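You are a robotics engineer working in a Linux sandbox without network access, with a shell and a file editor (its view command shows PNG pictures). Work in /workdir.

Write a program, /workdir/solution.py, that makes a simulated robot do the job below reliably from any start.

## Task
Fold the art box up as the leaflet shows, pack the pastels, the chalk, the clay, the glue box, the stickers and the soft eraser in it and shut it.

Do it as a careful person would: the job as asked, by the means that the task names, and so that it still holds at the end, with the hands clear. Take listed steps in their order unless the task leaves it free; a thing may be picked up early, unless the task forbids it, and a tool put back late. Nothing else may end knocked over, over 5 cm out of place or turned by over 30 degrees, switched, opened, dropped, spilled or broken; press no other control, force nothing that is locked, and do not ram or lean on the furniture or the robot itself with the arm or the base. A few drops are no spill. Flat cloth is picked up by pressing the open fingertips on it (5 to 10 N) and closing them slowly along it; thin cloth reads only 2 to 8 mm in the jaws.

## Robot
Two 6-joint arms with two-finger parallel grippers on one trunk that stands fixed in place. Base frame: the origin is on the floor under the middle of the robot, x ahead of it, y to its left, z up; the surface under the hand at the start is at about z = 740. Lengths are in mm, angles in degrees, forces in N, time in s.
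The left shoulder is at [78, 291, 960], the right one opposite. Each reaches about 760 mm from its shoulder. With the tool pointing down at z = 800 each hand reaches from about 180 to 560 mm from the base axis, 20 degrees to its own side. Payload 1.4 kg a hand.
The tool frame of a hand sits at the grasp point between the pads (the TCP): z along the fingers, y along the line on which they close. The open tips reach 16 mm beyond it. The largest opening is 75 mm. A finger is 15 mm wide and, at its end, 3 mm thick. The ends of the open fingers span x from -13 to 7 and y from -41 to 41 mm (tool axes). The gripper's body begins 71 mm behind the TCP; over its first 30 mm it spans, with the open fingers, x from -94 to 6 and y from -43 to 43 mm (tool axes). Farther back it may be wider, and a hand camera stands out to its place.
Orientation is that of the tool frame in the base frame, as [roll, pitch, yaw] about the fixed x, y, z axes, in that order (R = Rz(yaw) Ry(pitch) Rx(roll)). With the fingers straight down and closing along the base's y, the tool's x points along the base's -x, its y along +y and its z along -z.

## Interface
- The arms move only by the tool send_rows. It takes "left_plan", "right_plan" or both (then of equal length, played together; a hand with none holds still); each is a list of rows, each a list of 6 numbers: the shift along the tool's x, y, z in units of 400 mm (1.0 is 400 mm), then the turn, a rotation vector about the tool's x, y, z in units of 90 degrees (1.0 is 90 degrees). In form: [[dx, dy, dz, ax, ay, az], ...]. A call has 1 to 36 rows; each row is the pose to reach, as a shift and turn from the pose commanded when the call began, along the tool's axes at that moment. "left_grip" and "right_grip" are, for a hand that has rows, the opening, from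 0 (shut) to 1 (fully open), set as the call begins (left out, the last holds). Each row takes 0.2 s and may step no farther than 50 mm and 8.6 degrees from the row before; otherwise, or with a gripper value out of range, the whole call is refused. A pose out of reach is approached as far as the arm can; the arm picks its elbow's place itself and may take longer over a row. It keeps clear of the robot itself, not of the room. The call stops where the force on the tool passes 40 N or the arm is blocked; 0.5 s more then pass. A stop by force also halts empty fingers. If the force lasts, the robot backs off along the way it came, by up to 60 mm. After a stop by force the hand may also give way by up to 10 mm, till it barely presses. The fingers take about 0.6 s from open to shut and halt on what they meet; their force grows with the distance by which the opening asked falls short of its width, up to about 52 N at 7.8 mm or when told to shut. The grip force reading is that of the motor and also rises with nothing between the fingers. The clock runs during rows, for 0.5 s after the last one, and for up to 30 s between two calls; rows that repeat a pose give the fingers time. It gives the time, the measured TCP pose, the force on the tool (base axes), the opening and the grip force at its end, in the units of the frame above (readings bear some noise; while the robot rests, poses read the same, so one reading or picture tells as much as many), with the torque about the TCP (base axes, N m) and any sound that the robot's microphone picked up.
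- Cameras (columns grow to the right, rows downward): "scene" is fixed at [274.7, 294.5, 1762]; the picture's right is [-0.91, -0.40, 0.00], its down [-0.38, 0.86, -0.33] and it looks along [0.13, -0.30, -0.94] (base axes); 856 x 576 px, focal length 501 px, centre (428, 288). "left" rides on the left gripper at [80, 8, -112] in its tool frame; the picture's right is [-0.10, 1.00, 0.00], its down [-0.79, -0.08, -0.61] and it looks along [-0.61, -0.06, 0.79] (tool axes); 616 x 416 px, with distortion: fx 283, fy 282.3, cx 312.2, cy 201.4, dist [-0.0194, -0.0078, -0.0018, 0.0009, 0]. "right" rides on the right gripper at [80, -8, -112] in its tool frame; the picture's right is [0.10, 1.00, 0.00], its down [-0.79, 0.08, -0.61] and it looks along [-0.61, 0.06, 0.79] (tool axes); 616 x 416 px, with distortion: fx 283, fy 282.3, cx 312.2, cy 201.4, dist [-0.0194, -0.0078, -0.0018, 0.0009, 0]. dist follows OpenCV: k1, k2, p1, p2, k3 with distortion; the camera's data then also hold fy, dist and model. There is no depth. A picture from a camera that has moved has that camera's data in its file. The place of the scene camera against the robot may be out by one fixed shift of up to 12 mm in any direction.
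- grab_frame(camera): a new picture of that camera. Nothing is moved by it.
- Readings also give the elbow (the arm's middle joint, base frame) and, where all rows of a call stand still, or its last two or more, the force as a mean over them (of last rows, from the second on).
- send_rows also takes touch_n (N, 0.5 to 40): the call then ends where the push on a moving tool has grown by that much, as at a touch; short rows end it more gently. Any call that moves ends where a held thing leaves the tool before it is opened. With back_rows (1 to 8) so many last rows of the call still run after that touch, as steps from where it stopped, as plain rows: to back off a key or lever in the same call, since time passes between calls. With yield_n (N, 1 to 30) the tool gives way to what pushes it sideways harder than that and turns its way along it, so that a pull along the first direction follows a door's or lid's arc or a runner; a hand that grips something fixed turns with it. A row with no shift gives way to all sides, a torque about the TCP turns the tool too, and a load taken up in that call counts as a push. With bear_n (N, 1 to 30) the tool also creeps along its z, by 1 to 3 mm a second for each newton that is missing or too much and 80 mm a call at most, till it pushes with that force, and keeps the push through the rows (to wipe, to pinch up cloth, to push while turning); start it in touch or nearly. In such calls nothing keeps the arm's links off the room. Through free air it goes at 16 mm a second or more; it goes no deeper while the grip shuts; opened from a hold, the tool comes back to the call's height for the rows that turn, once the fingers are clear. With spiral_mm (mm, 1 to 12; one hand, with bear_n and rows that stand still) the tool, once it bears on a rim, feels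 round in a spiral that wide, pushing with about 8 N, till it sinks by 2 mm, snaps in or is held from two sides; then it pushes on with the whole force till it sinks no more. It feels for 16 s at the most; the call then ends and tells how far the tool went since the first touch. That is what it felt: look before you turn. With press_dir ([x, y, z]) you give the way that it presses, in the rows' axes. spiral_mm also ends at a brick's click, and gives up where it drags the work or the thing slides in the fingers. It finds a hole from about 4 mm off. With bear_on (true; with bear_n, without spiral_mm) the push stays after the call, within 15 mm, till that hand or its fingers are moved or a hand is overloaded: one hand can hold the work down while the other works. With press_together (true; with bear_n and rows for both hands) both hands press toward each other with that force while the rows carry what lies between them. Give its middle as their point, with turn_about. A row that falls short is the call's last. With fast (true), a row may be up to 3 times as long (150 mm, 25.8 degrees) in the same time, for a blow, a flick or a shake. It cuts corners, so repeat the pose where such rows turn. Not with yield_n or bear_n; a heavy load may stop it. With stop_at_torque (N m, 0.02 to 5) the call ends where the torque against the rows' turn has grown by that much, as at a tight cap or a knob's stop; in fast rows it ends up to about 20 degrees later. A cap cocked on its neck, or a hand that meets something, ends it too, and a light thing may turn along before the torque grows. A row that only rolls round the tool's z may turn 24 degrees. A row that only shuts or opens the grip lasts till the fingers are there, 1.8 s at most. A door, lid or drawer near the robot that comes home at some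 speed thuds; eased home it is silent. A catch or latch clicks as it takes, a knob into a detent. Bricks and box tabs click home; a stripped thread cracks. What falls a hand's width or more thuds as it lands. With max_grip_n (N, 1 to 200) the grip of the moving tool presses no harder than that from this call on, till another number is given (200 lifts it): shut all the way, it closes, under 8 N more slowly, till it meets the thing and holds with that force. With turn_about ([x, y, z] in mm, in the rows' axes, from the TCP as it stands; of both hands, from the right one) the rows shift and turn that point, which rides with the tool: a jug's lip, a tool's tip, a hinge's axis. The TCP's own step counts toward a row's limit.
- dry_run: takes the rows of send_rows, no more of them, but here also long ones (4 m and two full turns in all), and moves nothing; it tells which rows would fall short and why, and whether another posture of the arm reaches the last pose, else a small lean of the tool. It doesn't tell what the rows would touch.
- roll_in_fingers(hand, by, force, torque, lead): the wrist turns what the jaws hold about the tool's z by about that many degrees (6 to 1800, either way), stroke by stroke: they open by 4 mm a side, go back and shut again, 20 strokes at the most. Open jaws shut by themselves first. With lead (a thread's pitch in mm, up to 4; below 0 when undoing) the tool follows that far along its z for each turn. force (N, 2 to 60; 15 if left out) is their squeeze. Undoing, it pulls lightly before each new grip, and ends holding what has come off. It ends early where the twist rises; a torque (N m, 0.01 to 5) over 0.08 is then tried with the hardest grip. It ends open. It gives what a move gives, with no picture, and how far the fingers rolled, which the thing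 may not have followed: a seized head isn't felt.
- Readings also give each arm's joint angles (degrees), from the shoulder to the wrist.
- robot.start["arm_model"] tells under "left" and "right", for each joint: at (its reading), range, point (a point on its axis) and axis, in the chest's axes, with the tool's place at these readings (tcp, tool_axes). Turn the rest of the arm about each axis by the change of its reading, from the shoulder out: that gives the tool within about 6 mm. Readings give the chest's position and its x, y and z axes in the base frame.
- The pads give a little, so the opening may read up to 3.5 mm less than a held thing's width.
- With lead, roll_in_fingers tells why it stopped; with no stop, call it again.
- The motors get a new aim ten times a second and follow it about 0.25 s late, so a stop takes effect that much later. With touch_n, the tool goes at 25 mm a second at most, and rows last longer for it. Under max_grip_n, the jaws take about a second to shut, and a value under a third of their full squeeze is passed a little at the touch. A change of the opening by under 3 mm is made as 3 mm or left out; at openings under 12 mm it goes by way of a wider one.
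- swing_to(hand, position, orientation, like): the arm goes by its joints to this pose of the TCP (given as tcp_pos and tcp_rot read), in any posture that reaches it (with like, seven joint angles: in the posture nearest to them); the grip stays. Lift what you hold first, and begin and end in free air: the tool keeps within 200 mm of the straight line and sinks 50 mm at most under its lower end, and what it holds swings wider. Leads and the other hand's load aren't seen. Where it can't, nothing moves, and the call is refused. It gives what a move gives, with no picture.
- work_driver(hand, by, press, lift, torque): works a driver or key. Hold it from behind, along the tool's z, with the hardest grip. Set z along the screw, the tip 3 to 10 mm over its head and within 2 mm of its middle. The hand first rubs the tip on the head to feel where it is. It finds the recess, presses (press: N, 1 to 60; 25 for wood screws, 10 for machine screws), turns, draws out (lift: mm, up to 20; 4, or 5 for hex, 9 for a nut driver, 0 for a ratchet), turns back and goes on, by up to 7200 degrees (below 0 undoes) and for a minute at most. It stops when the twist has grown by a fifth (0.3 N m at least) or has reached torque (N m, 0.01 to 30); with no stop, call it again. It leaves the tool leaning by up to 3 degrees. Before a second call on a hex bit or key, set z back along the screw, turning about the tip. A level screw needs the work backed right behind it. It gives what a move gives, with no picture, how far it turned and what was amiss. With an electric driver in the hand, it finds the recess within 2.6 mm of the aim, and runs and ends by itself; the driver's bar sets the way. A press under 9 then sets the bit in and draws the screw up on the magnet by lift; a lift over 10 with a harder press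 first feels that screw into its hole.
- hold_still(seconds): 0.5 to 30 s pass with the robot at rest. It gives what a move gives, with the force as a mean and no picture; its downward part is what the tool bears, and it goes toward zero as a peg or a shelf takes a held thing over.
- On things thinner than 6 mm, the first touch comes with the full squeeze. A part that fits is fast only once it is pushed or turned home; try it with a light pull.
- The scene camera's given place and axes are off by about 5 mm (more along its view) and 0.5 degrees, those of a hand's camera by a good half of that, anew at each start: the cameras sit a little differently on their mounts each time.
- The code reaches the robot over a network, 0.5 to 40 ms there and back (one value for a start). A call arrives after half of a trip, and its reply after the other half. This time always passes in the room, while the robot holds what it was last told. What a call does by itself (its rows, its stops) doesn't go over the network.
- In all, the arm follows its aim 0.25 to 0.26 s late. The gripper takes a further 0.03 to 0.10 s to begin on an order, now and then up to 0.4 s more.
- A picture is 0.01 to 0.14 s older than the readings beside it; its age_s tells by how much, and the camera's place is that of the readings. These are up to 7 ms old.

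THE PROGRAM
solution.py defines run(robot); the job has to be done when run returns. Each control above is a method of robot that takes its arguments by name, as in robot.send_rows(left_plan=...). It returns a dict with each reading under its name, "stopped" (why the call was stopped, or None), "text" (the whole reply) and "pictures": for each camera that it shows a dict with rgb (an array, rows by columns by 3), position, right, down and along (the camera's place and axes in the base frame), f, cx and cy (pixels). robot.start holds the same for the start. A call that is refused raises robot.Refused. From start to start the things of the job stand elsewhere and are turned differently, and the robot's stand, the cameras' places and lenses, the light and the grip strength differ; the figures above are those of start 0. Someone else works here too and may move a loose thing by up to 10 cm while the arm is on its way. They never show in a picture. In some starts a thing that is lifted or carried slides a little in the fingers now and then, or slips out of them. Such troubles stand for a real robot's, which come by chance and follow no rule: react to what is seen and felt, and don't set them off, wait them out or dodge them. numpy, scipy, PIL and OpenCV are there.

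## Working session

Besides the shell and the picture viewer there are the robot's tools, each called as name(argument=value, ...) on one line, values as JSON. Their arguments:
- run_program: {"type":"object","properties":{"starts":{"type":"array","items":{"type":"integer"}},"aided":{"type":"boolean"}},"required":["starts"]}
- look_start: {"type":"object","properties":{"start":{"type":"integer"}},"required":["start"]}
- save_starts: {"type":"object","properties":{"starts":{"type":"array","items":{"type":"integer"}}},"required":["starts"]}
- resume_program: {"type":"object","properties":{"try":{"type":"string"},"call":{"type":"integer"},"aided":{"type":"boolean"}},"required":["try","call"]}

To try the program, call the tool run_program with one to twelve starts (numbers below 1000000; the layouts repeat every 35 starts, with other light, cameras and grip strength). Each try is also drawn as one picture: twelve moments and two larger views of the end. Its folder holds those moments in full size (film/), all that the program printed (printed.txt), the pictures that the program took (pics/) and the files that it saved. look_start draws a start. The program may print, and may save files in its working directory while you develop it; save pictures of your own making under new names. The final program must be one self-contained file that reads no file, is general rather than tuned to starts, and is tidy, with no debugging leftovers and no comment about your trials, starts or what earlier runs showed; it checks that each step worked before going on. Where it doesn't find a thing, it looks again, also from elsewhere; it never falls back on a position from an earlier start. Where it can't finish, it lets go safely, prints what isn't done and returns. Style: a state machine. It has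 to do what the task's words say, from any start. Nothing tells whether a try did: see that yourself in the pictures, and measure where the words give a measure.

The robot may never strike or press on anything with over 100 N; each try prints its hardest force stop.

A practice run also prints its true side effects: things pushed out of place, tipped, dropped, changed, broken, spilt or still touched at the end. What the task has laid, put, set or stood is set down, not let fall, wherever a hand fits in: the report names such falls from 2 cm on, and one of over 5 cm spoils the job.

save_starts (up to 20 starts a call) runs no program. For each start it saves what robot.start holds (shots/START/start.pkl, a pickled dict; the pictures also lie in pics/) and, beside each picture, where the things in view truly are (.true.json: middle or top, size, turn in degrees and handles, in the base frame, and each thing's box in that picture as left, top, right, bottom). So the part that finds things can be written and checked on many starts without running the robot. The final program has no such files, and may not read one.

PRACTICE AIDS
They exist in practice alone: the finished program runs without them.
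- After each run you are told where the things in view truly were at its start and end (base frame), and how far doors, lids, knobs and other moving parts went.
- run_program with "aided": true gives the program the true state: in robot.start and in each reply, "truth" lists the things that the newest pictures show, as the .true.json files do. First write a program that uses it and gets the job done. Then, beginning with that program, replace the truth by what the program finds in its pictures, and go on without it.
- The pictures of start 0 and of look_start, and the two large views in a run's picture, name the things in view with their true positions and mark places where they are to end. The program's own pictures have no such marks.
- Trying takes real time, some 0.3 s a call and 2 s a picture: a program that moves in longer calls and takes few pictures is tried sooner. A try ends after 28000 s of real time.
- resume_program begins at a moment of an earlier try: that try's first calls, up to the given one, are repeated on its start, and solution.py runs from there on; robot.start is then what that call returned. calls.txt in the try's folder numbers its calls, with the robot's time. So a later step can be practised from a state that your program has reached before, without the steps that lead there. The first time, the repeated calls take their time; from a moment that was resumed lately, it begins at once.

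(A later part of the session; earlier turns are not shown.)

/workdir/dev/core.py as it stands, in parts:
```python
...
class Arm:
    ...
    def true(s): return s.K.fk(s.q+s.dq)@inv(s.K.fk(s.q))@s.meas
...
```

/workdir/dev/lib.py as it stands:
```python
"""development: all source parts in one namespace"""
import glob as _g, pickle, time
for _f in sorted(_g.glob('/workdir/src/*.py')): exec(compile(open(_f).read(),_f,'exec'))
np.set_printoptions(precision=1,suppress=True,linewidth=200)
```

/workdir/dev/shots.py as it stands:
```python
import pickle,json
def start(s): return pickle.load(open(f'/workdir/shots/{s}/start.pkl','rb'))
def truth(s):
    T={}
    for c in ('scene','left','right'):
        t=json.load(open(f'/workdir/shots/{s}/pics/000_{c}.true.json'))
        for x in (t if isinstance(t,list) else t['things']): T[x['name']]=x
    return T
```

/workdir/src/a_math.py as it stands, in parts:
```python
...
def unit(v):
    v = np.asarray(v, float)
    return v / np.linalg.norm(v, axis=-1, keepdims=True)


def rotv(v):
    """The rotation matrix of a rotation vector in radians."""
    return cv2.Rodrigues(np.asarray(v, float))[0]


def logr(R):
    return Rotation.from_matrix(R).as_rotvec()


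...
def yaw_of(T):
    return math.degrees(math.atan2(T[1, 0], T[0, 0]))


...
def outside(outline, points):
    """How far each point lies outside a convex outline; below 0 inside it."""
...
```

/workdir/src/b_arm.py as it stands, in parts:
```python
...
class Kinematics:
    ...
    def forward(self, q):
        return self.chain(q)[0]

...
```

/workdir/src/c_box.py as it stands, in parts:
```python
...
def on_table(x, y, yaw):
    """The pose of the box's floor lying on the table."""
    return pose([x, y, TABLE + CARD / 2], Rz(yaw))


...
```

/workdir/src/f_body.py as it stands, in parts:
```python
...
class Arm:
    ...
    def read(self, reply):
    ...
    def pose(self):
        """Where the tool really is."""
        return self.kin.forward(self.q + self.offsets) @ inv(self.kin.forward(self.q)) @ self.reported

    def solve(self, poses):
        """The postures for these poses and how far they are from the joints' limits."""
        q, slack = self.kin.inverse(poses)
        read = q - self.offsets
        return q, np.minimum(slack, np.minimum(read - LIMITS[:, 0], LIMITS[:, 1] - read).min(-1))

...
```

View /tmp/a.png

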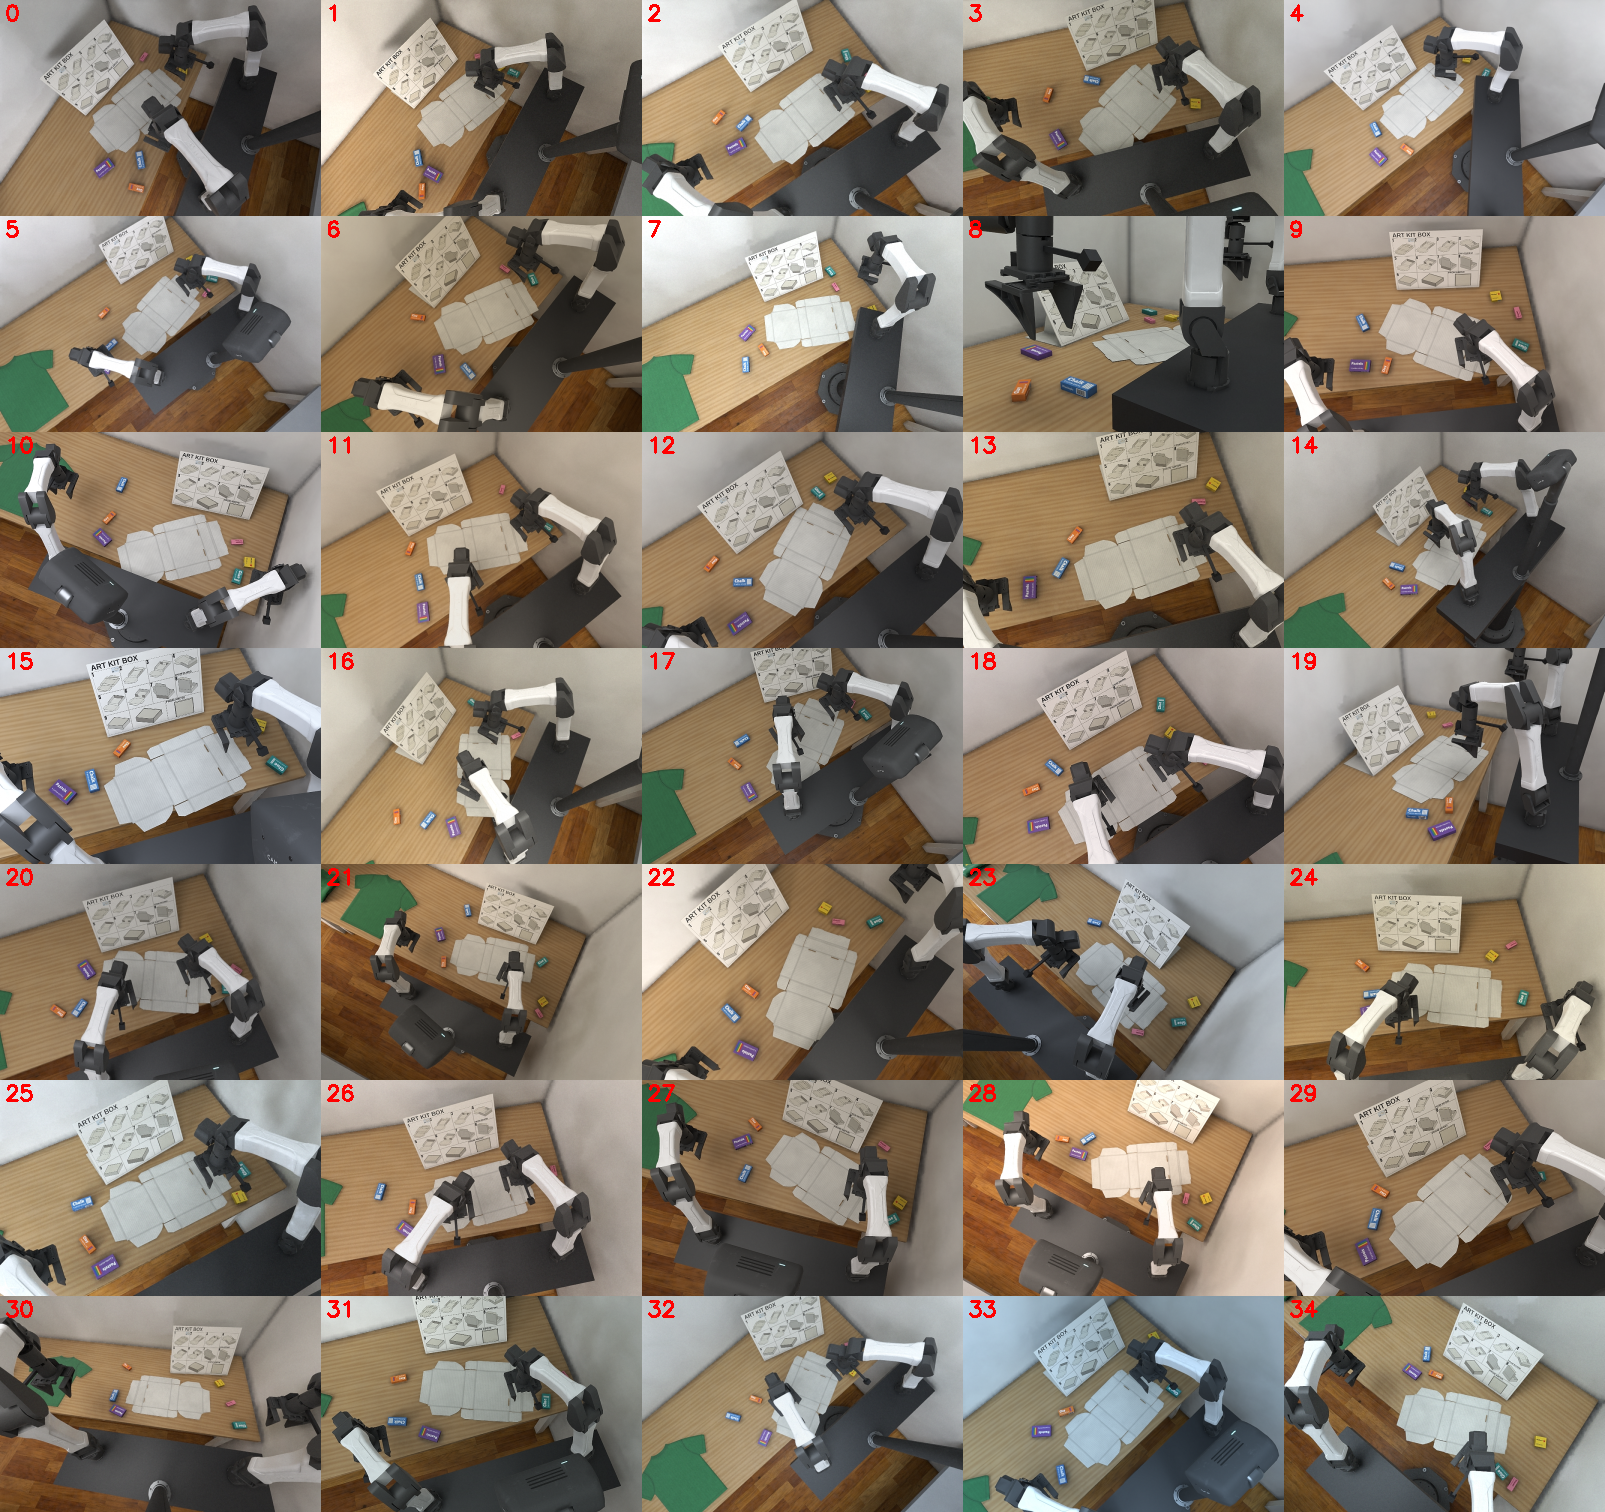

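```bash
cd /workdir; python3 - <<'E'
import sys,json; sys.path.insert(0,'dev')
import shots,cv2,numpy as np
names=['pastels','chalk','clay','glue box','stickers','soft eraser']; C={n:[] for n in names}
for s in range(35):
    st=shots.start(s)
    for c in ('left','right'):
        t=json.load(open(f'shots/{s}/pics/000_{c}.true.json')); t=t if isinstance(t,list) else t['things']
        for x in t:
            if x['name'] in C:
                b=[v for k,v in x.items() if 'box' in k or 'pic' in k]
                if b: C[x['name']].append((s,c,b[0],st['pictures'][c]['rgb']))
print([x for x in t if x['name'] in C][:1])
rows=[]
for n in names:
    L=[x for x in C[n] if x[2][0]>5 and x[2][1]>5 and x[2][2]<610 and x[2][3]<410]; L.sort(key=lambda x:-(x[2][2]-x[2][0])*(x[2][3]-x[2][1])); r=[]
    for s,c,b,im in L[:9]:
        k=170/(1.4*max(b[2]-b[0],b[3]-b[1])); u,v=(b[0]+b[2])/2,(b[1]+b[3])/2
        r.append(cv2.warpAffine(im[:,:,::-1],np.array([[k,0,85-k*u],[0,k,85-k*v]]),(170,170),flags=cv2.INTER_CUBIC))
    while len(r)<9: r.append(r[0]*0)
    rows.append(np.hstack(r))
cv2.imwrite('/tmp/a.png',np.vstack(rows))
P=np.array([[*shots.start(s)['left_tcp_pos'],*shots.start(s)['right_tcp_pos']] for s in range(35)]); print(P.min(0),P.max(0))
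print(np.array([shots.start(s)['right_tcp_rot'] for s in range(35)]).round().tolist())
E
```

```text
[{'name': 'pastels', 'centre': [571.0, 425.0, 748.0], 'size': [92.0, 54.0, 17.0], 'yaw': 91.0, 'tilt': 0, 'foot_top_z': [740.0, 757.0], 'box': [564, 241, 638, 271]}]
[ 248.4   82.   946.6  156.7 -543.2  949.8] [ 374.3  546.9 1014.8  376.3  -72.2 1023.6]
[[180.0, -0.0, -180.0], [179.0, 0.0, 180.0], [180.0, -0.0, 180.0], [180.0, -0.0, 180.0], [180.0, 0.0, -180.0], [180.0, -0.0, -180.0], [180.0, -0.0, 180.0], [-180.0, -1.0, 180.0], [-179.0, -0.0, 180.0], [180.0, -0.0, -180.0], [-179.0, 0.0, 180.0], [180.0, 1.0, 180.0], [180.0, -0.0, 180.0], [180.0, -0.0, 180.0], [180.0, 0.0, 180.0], [180.0, 0.0, 180.0], [-180.0, -1.0, 180.0], [180.0, -0.0, -180.0], [-180.0, 0.0, 180.0], [-179.0, 0.0, 180.0], [180.0, 0.0, 180.0], [180.0, -0.0, 180.0], [-180.0, 0.0, 180.0], [180.0, -0.0, -180.0], [-179.0, 0.0, 180.0], [180.0, -0.0, -180.0], [180.0, -0.0, 180.0], [180.0, 0.0, 180.0], [180.0, 0.0, 180.0], [180.0, -0.0, 180.0], [-179.0, 0.0, 180.0], [180.0, -0.0, -180.0], [180.0, -0.0, -180.0], [180.0, -0.0, -180.0], [-180.0, -0.0, 180.0]]
```

View /tmp/a.png

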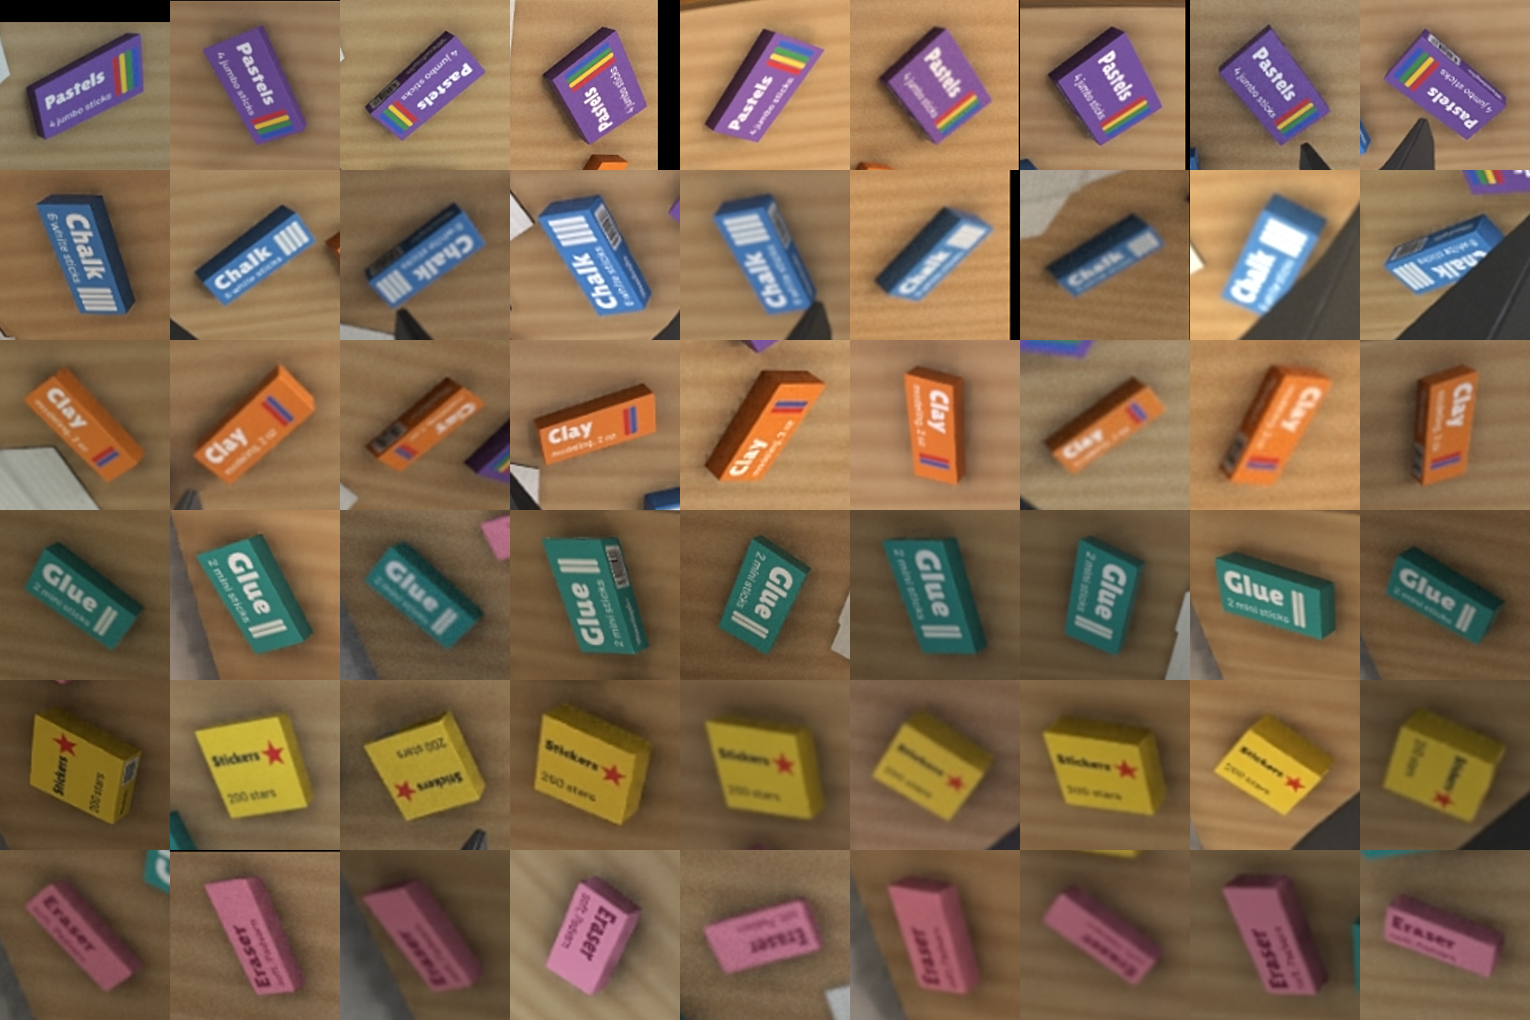

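```bash
cd /workdir; cat > dev/c1.py <<'E'
from lib import *
import shots,json
np.set_printoptions(precision=2)
names=['pastels','chalk','clay','glue box','stickers','soft eraser']; C={n:[] for n in names+['card','wood']}; S=set()
for s in range(35):
    st=shots.start(s); T=shots.truth(s)
    for c in ('scene','left','right'):
        t=json.load(open(f'/workdir/shots/{s}/pics/000_{c}.true.json')); t=t if isinstance(t,list) else t['things']
        p=st['pictures'][c]; f=np.log(cv2.GaussianBlur(p['rgb'].astype('f'),(0,0),1)+4); ab=np.dstack([f[...,0]-f[...,1],f[...,2]-f[...,1],f[...,1]])
        def at(P):
            Q=(P-p['position'])@np.c_[p['right'],p['down'],p['along']]; uv=(Q[:,:2]/Q[:,2:]*p['f']+[p['cx'],p['cy']]).astype(int); ok=(Q[:,2]>0)&(uv>=0).all(1)&(uv<ab.shape[1::-1]).all(1); return ab[uv[ok,1],uv[ok,0]]
        W=at(np.c_[np.random.uniform([380,-450],[620,500],(6000,2)),np.full(6000,740)]); W=W[(W[:,0]-W[:,1]>0.2)]
        if len(W)<50: continue
        w=np.median(W,0); C['wood'].append(w)
        b=T['art box']; K=at(app(on_table(*b['centre'][:2],b['yaw']),np.c_[np.random.uniform([-80,-100],[80,250],(2000,2)),np.zeros(2000)])); K=K[K[:,2]>w[2]+.1]
        if len(K)>500: C['card'].append(np.median(K,0)-w)
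        for x in t:
            if x['name'] in C:
                S.add((x['name'],*x['size']))
                l,u,r,d=x['box']; Q=ab[max(u,0):d,max(l,0):r].reshape(-1,3)-w
                Q=Q[(np.hypot(Q[:,0],Q[:,1])>.2)&(np.hypot(Q[:,0]+.25,Q[:,1]-.33)>.22)]
                if len(Q)>0.25*(r-l)*(d-u): C[x['name']].append(np.median(Q,0))
for n,v in C.items(): v=np.array(v); print(n,len(v),'p3',np.percentile(v,3,0),'med',np.median(v,0),'p97',np.percentile(v,97,0))
print(S)
E
cd dev && python3 c1.py
```

```text
Traceback (most recent call last):
  File "/workdir/dev/c1.py", line 20, in <module>
    l,u,r,d=x['box']; Q=ab[max(u,0):d,max(l,0):r].reshape(-1,3)-w
            ~^^^^^^^
KeyError: 'box'
```

```bash
cd /workdir/dev; sed -i "s/if x\['name'\] in C:/if x['name'] in C and 'box' in x:/" c1.py; python3 c1.py
```

```text
pastels 74 p3 [-0.11  0.65 -0.56] med [ 0.06  0.77 -0.4 ] p97 [ 0.11  0.86 -0.05]
chalk 73 p3 [-0.59  0.57 -0.48] med [-0.53  0.62 -0.02] p97 [-0.48  0.69  0.32]
clay 75 p3 [ 0.26 -0.43 -0.47] med [ 0.3  -0.24 -0.09] p97 [ 0.36 -0.15  0.07]
glue box 65 p3 [-0.92  0.17 -0.41] med [-0.78  0.29 -0.09] p97 [-0.41  0.31  0.13]
stickers 68 p3 [-0.05 -0.79 -0.32] med [-0.03 -0.7   0.05] p97 [ 0.11 -0.48  0.35]
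soft eraser 70 p3 [ 0.17  0.34 -0.71] med [ 0.3   0.44 -0.29] p97 [ 0.33  0.48 -0.04]
card 93 p3 [-0.23  0.26  0.26] med [-0.2   0.29  0.43] p97 [-0.17  0.31  0.67]
wood 105 p3 [ 0.13 -0.41  4.41] med [ 0.21 -0.34  4.78] p97 [ 0.28 -0.25  5.03]
{('glue box', 72.0, 40.0, 20.0), ('stickers', 50.0, 50.0, 20.0), ('chalk', 85.0, 36.0, 21.0), ('pastels', 92.0, 54.0, 17.0), ('clay', 75.0, 30.0, 18.0), ('soft eraser', 60.0, 26.0, 16.0)}
```

```bash
cd /workdir; cat > src/d_view.py <<'E'


# ---------------------------------------------------------------- pictures

# A hue is (log red / green, log blue / green). All but the wood's own are taken relative to the table's wood.
WOOD_HUE, CARD_HUE = np.array([0.21, -0.34]), np.array([-0.2, 0.29])


def twist(v):
    """The motion of a small shift and a turn in degrees."""
    return pose(v[:3], rotv(np.radians(v[3:])))


def untwist(T):
    return np.r_[T[:3, 3], np.degrees(logr(T[:3, :3]))]


def sample(image, pixels):
    """An image's values at a grid of places between its pixels."""
    return cv2.remap(image, pixels.astype(np.float32), None, cv2.INTER_LINEAR, borderMode=cv2.BORDER_CONSTANT)


class Camera:
    """A camera, what its given place is off by, and the hue that wood has in its pictures."""

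    def __init__(self, name, arm=None):
        self.name, self.arm, self.mount, self.wood = name, arm, np.zeros(6), None
        self.wobble = np.repeat([1.5, 0.35] if arm else [0.7, 0.05], 3)  # how far off a single picture may be


class View:
    """A picture, the pose that it was taken from, and which of its pixels are not hidden by the robot."""

    def __init__(self, camera, picture, balls):
        self.camera, self.q = camera, camera.arm and camera.arm.q
        self.given = pose(picture['position'], aim(picture['along'], picture['right']))
        self.focal = np.array([picture['f'], picture.get('fy', picture['f'])])
        self.centre, self.distortion = np.array([picture['cx'], picture['cy']]), picture.get('dist', np.zeros(5))
        self.pose = self.expected()
        rgb = picture['rgb'].astype(np.float32)
        self.blue = cv2.GaussianBlur(rgb[..., 2], (0, 0), 0.7)
        red, self.light, blue = cv2.split(np.log(cv2.GaussianBlur(rgb, (0, 0), 1) + 4))
        self.hue = cv2.merge([red - self.light, blue - self.light])
        self.free = self.clear_of(*balls)
        if camera.wood is None:
            camera.wood, hues = WOOD_HUE, self.hue[::3, ::3][self.free[::3, ::3] > 0]
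            for radius in (0.15, 0.12, 0.1, 0.08, 0.06):
                near = hues[np.linalg.norm(hues - camera.wood, axis=1) < radius]
                camera.wood = np.median(near, 0) if len(near) else camera.wood
        self.hue -= camera.wood
        self.card = self.like(CARD_HUE, 0.3)

    def expected(self, offsets=None, mount=None):
        """The camera's pose by the calibration."""
        arm, T = self.camera.arm, self.given @ twist(self.camera.mount if mount is None else mount)
        if arm is None:
            return T
        return arm.kin.forward(self.q + (arm.offsets if offsets is None else offsets)) @ inv(arm.kin.forward(self.q)) @ T

    def like(self, hue, reach):
        """For each pixel 1 if it has this hue, falling to 0 at reach from it."""
        return np.clip(1.5 - 1.5 * cv2.magnitude(*cv2.split(self.hue - np.float32(hue))) / reach, 0, 1)

    def project(self, points):
        """The pixels of points; far outside the picture for what is behind the camera."""
        x, y, z = np.moveaxis(app(inv(self.pose), points), -1, 0)
        x, y = np.where(z > 20, x / np.maximum(z, 20), 9), y / np.maximum(z, 20)
        k1, k2, p1, p2, k3 = self.distortion
        r = np.minimum(x * x + y * y, 3)
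        gain = 1 + r * (k1 + r * (k2 + r * k3))
        bent = x * gain + 2 * p1 * x * y + p2 * (r + 2 * x * x), y * gain + p1 * (r + 2 * y * y) + 2 * p2 * x * y
        return np.stack(bent, -1) * self.focal + self.centre

    def clear_of(self, centres, radii):
        free = np.ones(self.blue.shape, np.uint8)
        hulls = self.project(centres[:, None] + radii[:, None, None] * SPHERE)
        depths = app(inv(self.pose), centres)[:, 2] - radii
        for hull in hulls[depths > 20]:
            cv2.fillConvexPoly(free, cv2.convexHull(hull.astype(np.int32)), 0)
        slab = self.project(np.array(list(itertools.product(*TRUNK.T))))
        if np.abs(slab).max() < 2000:
            cv2.fillConvexPoly(free, cv2.convexHull(slab.astype(np.int32)), 0)
        free = cv2.morphologyEx(free, cv2.MORPH_OPEN, np.ones((13, 13)))
        return cv2.erode(free, np.ones((9, 9)), borderValue=0).astype(np.float32)

    def steps_across(self, pixels, normals, radius, outline=False):
        """How strong an edge of card there is at each whole pixel within radius along each normal.

        With outline, only edges count that have something else than card beyond them.
        """
        line = pixels[:, None] + np.arange(-radius - 4, radius + 5)[:, None] * normals[:, None]
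        along = normals[:, None, ::-1] * [1.5, -1.5]
        blue = (sample(self.blue, line - along) + sample(self.blue, line) + sample(self.blue, line + along)) / 3
        card, free = sample(self.card, line), sample(self.free, line)
        drop = (blue[:, 2:-4] - blue[:, 4:-2]) / (np.maximum(blue[:, :-6], blue[:, 6:]) + 10)
        if outline:
            drop = np.maximum(drop, 0) * np.clip(1.3 - card[:, 6:], 0, 1)
        return np.maximum(drop, -0.7 * drop) * card[:, :-6] * free[:, :-6] * free[:, 6:]


SPHERE = unit([p for p in itertools.product((-1, 0, 1), repeat=3) if any(p)])
E
cat > src/e_track.py <<'E'


# ---------------------------------------------------------------- fitting the box to pictures

NAMES = list(PANELS)


def lineage(name):
    """A panel and those that it hangs on."""
    return [name] + (lineage(PANELS[name].parent) if PANELS[name].parent else [])


def rim_points():
    """Points round each panel: its number, their place and outward way, and the panel whose crease they lie on."""
    flat, rows = Box(np.eye(4)), []
    for number, (name, panel) in enumerate(PANELS.items()):
        for a, b in zip(panel.outline, np.roll(panel.outline, -1, 0)):
            length = np.linalg.norm(b - a)
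            count, outward = int(length / 5.5), unit(b - a)[::-1] * [1, -1]
            for part in (np.arange(count) + 0.5) / max(count, 1):
                place = a + (b - a) * (2 + part * (length - 4)) / length
                beyond, crease = app(flat[name], [*place + 0.5 * outward, 0]), 0
                for other, neighbour in PANELS.items():
                    joined = neighbour.parent == name or panel.parent == other
                    if joined and outside(neighbour.outline, app(inv(flat[other]), beyond)) < 0:
                        crease = max(number, NAMES.index(other))
                if name != 'inner' or outward[0] < 0.9 or not 36 < abs(place[1]) < 78:  # the tabs are left out
                    rows.append((number, *place, 0, *outward, 0, crease))
    rows = np.array(rows)
    return rows[:, 0].astype(int), rows[:, 1:4], rows[:, 4:7], rows[:, 7].astype(int)


def half_planes(outline):
    outward = unit(np.roll(outline, -1, 0) - outline)[:, ::-1] * [1, -1]
    return np.resize(np.c_[outward, (outward * outline).sum(1)], (6, 3))


RIM_PANEL, RIM_PLACE, RIM_OUTWARD, RIM_CREASE = rim_points()
HALF_PLANES = np.array([half_planes(panel.outline) for panel in PANELS.values()])
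CARRIES = {name: np.array([name in lineage(other) for other in NAMES]) for name in NAMES}
Edges = namedtuple('Edges', 'panel points pixels normals')


def visible_edges(box, view, panels=CARRIES['floor']):
    """The points on the rims of these panels that the picture should show as edges."""
    frames, eye = np.array([box[name] for name in NAMES]), view.pose[:3, 3]
    folded = np.array([True] + [abs(box.angles[name]) > 25 for name in NAMES[1:]])
    eyes = np.einsum('kij,ki->kj', frames[:, :3, :3], eye - frames[:, :3, 3])
    chosen = folded[RIM_CREASE] & panels[RIM_PANEL]
    panel = RIM_PANEL[chosen]
    R, face = frames[panel, :3, :3], np.sign(eyes[panel, 2:]) * [0, 0, CARD / 2]
    points = np.einsum('nij,nj->ni', R, RIM_PLACE[chosen] + face) + frames[panel, :3, 3]
    outward = np.einsum('nij,nj->ni', R, RIM_OUTWARD[chosen])
    pixels = view.project(points)
    along = view.project(points + np.cross(outward, R[:, :, 2])) - pixels
    normals = unit(along[:, ::-1] * [1, -1] + 1e-9)
    normals *= np.sign((normals * (view.project(points + outward) - pixels)).sum(1, keepdims=True))
    seen = sample(view.free, np.r_[pixels, [[-9, -9]]][None])[0, :-1] > 0.5
    seen &= np.abs(eyes[panel, 2]) > 0.08 * np.linalg.norm(points - eye, axis=1)
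    panel, points, pixels, normals = panel[seen], points[seen], pixels[seen], normals[seen]
    local = (points - frames[:, None, :3, 3]) @ frames[:, :3, :3]
    behind = local[..., 2] * np.sign(eyes[:, 2:]) < -0.5
    part = np.where(behind, local[..., 2], 0) / np.where(behind, local[..., 2] - eyes[:, 2:], 1)
    crossing = local[..., :2] + part[..., None] * (eyes[:, None, :2] - local[..., :2])
    covered = (crossing @ np.swapaxes(HALF_PLANES[..., :2], 1, 2) - HALF_PLANES[:, None, :, 2]).max(-1) < 1.5
    seen = ~(behind & covered).any(0)
    return Edges(panel[seen], points[seen], pixels[seen], normals[seen])


def support(box, views, panels=CARRIES['floor'], radius=2):
    """How many points of these panels' rims lie on edges in the pictures, and how many should."""
    found = count = 0
    for view in views:
        edges = visible_edges(box, view, panels)
        if len(edges.panel):
            strength = view.steps_across(edges.pixels, edges.normals, radius).max(1)
            found, count = found + (strength ** 2 / (strength ** 2 + 0.06 ** 2)).sum(), count + len(strength)
    return found, count


def match(view, edges, radius, outline=False):
    """How far along its normal each point is from the likeliest edge, and how sure that edge is."""
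    strength = view.steps_across(edges.pixels, edges.normals, radius, outline)
    before, here, after = strength[:, :-2], strength[:, 1:-1], strength[:, 2:]
    sure = here ** 2 / (here ** 2 + 0.08 ** 2) * (here >= before) * (here > after)
    best = np.argmax(sure * np.exp(-0.7 * (np.arange(-radius, radius + 1) / radius) ** 2), 1)
    before, here, after, sure = (a[np.arange(len(best)), best] for a in (before, here, after, sure))
    return best - radius + 0.5 * (before - after) / np.minimum(before - 2 * here + after, -1e-6) * (sure > 0), sure


def rates(view, edges, T):
    """How fast each point moves along its normal as it is shifted along and turned about the axes of T."""
    shifts = np.stack([((view.project(edges.points + 0.1 * axis) - edges.pixels) * edges.normals).sum(1) / 0.1
                       for axis in T[:3, :3].T], 1)
    return np.c_[shifts, np.radians(np.cross(app(inv(T), edges.points), shifts))]


Fit = namedtuple('Fit', 'box spread information')


def refine(box, views, spread, radii, wobble=None, panels=CARRIES['floor'], outline=False):
    """Moves the box, its creases and the views till the edges agree.

    spread gives how far off the floor (six values) and each crease may be, and the fit tells what is left of that.
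    """
    creases = [name for name in spread if name != 'floor']
    first = 6 + len(creases)
    sigmas = np.r_[spread.get('floor', np.full(6, 1e-3)), [spread[name] for name in creases],
                   np.ravel([view.camera.wobble if wobble is None else wobble for view in views])]
    prior, moved, information = np.diag(1 / sigmas ** 2), np.zeros(len(sigmas)), 0
    for radius in radii:
        slopes, errors, weights = [np.zeros((0, len(sigmas)))], [[]], [[]]
        for k, view in enumerate(views):
            edges = visible_edges(box, view, panels)
            if len(edges.panel):
                slope = np.zeros((len(edges.panel), len(sigmas)))
                slope[:, :6] = rates(view, edges, box.floor)
                for j, name in enumerate(creases):
                    slope[:, 6 + j] = -rates(view, edges, box[name])[:, 4] * CARRIES[name][edges.panel]
                slope[:, first + 6 * k:first + 6 * k + 6] = -rates(view, edges, view.pose)
                error, sure = match(view, edges, radius, outline)
                slopes, errors, weights = slopes + [slope], errors + [error], weights + [sure]
        slope, error, weight = np.vstack(slopes), np.concatenate(errors), np.concatenate(weights)
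        step = np.zeros(len(sigmas))
        for scale in np.geomspace(radius, max(radius / 5, 0.7), 6):
            trust = weight / (1 + ((error - slope @ step) / scale) ** 2) ** 1.5 / (2 + scale ** 2)
            information = slope.T @ (slope * trust[:, None])
            step = np.linalg.solve(information + prior, slope.T @ (trust * error) - prior @ moved)
        moved += step
        box = box.but(box.floor @ twist(step[:6]), **{name: box.angles[name] + step[6 + j] for j, name in enumerate(creases)})
        for view, shift in zip(views, step[first:].reshape(-1, 6)):
            view.pose = view.pose @ twist(shift)
    left = np.sqrt(np.diag(np.linalg.inv(information + prior)))
    return Fit(box, {'floor': left[:6], **dict(zip(creases, left[6:]))}, information)


def calibrate(box, views):
    """Fits the arms' joint offsets, the cameras' mounts and the flat blank's place to pictures of the blank."""
    sightings = []
    for view in views:
        view.pose = view.expected()
        fit = refine(box, [view], {}, (36, 28, 20, 14, 9, 5, 3, 2), np.repeat([20, 3], 3), outline=True)
        found, count = support(box, [view], radius=1)
        if found > max(25, 0.45 * count):
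            spread = np.linalg.inv(fit.information[6:, 6:] + 1e-4 * np.eye(6)) + np.diag(view.camera.wobble ** 2) / 2
            sightings.append((view, inv(box.floor) @ view.pose, np.linalg.cholesky(np.linalg.inv(spread)).T))
    cameras = list(dict.fromkeys(view.camera for view in views))
    sigmas = np.ravel([np.repeat([2, 0.3, 2], [3, 3, 6]) if camera.arm else np.repeat([8, 0.5, 1], [3, 3, 6])
                       for camera in cameras])

    def unpack(x):
        return on_table(*x[:3]), dict(zip(cameras, x[3:].reshape(-1, 2, 6)))

    def misses(x):
        floor, values = unpack(x)
        rows = [root @ untwist(inv(floor @ seen) @ view.expected(*values[view.camera][::-1])) for view, seen, root in sightings]
        return np.concatenate([row / (1 + row @ row / 30) ** 0.35 for row in rows] + [x[3:] / sigmas, (x[:3] - start[:3]) / 50])

    start = np.r_[box.floor[:2, 3], yaw_of(box.floor),
                  np.ravel([(camera.mount, camera.arm.offsets if camera.arm else np.zeros(6)) for camera in cameras])]
    floor, values = unpack(optimize.least_squares(misses, start, max_nfev=12).x)
    for camera, (camera.mount, offsets) in values.items():
        if camera.arm:
            camera.arm.offsets = offsets
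    for view in views:
        view.pose = view.expected()
    return box.but(floor), [view for view, _, _ in sightings]
E
cat > dev/v1.py <<'E'
"""calibration on the recorded views of start 25"""
from lib import *
st,rec=pickle.load(open('/workdir/runs/004_start25/rec.pkl','rb'))
print(rec[0].keys())
arms={s:Arm(s) for s in ('left','right')}; cams={s:Camera(s,arms[s]) for s in arms}; cams['scene']=Camera('scene')
def balls(): 
    b=[a.kin.balls(a.q+a.offsets,a.opening) for a in arms.values()]; return np.vstack([x[0] for x in b]),np.r_[b[0][1],b[1][1]]
for a in arms.values(): a.read(st)
t=time.time(); V=[View(cams['scene'],st['pictures']['scene'],balls())]
for r in rec[::3]:
    for a in arms.values(): a.read(r)
    V.append(View(cams[r['side']],r['pic'],balls()))
print(time.time()-t)
box=Box(on_table(468,-105,2))
for k in range(3):
    box,good=calibrate(box,V); np.set_printoptions(precision=2); print(time.time()-t,len(good),len(V),box.floor[:3,3],yaw_of(box.floor))
    for c in cams.values(): print('  ',c.name,c.mount,c.arm and c.arm.offsets,c.wood)
print([ '%d/%d'%support(box,[v],radius=1) for v in V])
def draw(v,box,rgb):
    im=(rgb[:,:,::-1]*(0.6+0.4*v.free[...,None])).astype(np.uint8); e=visible_edges(box,v)
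    for p,n in zip(e.pixels,e.normals): cv2.circle(im,tuple((p*16).astype(int)),16,(0,0,255),-1,cv2.LINE_AA,4)
    return im
cv2.imwrite('/tmp/a.png',np.vstack([np.hstack([draw(V[i+1],box,rec[3*i]['pic']['rgb']) for i in r]) for r in ((0,3,6),(9,12,15))]+[np.pad(draw(V[0],box,st['pictures']['scene']['rgb']),((0,0),(0,616*3-856),(0,0)))]))
E
cd dev; python3 v1.py
```

```text
dict_keys(['stopped', 'text', 'time_s', 'left_tcp_pos', 'left_tcp_rot', 'left_wrist_force', 'left_mean force', 'left_wrist_torque', 'left_grip_width', 'left_grasp_force', 'left_joint angles', 'left_elbow', 'right_tcp_pos', 'right_tcp_rot', 'right_wrist_force', 'right_mean force', 'right_wrist_torque', 'right_grip_width', 'right_grasp_force', 'right_joint angles', 'right_elbow', "left joints allow a turn about the tool's z of", 'chest position', 'chest axes', 'truth', 'pic', 'cmd', 'side'])
0.3965442180633545
3.8691017627716064 17 17 [ 463.02 -108.76  741.4 ] -0.32806012659998635
   left [-0.9   4.84  0.93 -0.13  0.11  0.22] [-0.12  0.31  0.09 -0.48  1.1  -2.57] [ 0.17 -0.29]
   right [-1.75  0.45  1.27 -0.41 -0.1   0.11] [ 0.36  0.07  0.38 -1.44  0.82  2.76] [ 0.14 -0.24]
   scene [-5.45  2.09 17.73 -0.22  0.   -0.27] None [ 0.15 -0.29]
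5.246572971343994 17 17 [ 463.11 -108.69  741.4 ] -0.3336733300664193
   left [-0.89  4.83  0.96 -0.13  0.11  0.22] [-0.13  0.31  0.08 -0.47  1.11 -2.59] [ 0.17 -0.29]
   right [-1.72  0.46  1.32 -0.41 -0.1   0.11] [ 0.36  0.07  0.36 -1.44  0.82  2.77] [ 0.14 -0.24]
   scene [-5.01  2.3  17.89 -0.2  -0.02 -0.26] None [ 0.15 -0.29]
6.366741895675659 17 17 [ 463.11 -108.68  741.4 ] -0.3336069579522019
   left [-0.89  4.83  0.96 -0.13  0.11  0.22] [-0.13  0.31  0.08 -0.47  1.11 -2.59] [ 0.17 -0.29]
   right [-1.72  0.46  1.32 -0.41 -0.1   0.11] [ 0.36  0.07  0.36 -1.44  0.82  2.77] [ 0.14 -0.24]
   scene [-4.98  2.32 17.9  -0.2  -0.03 -0.26] None [ 0.15 -0.29]
['310/324', '163/178', '197/208', '256/289', '176/184', '129/142', '157/175', '119/140', '220/236', '145/180', '78/84', '253/274', '52/57', '176/185', '162/176', '225/241', '157/166']
```

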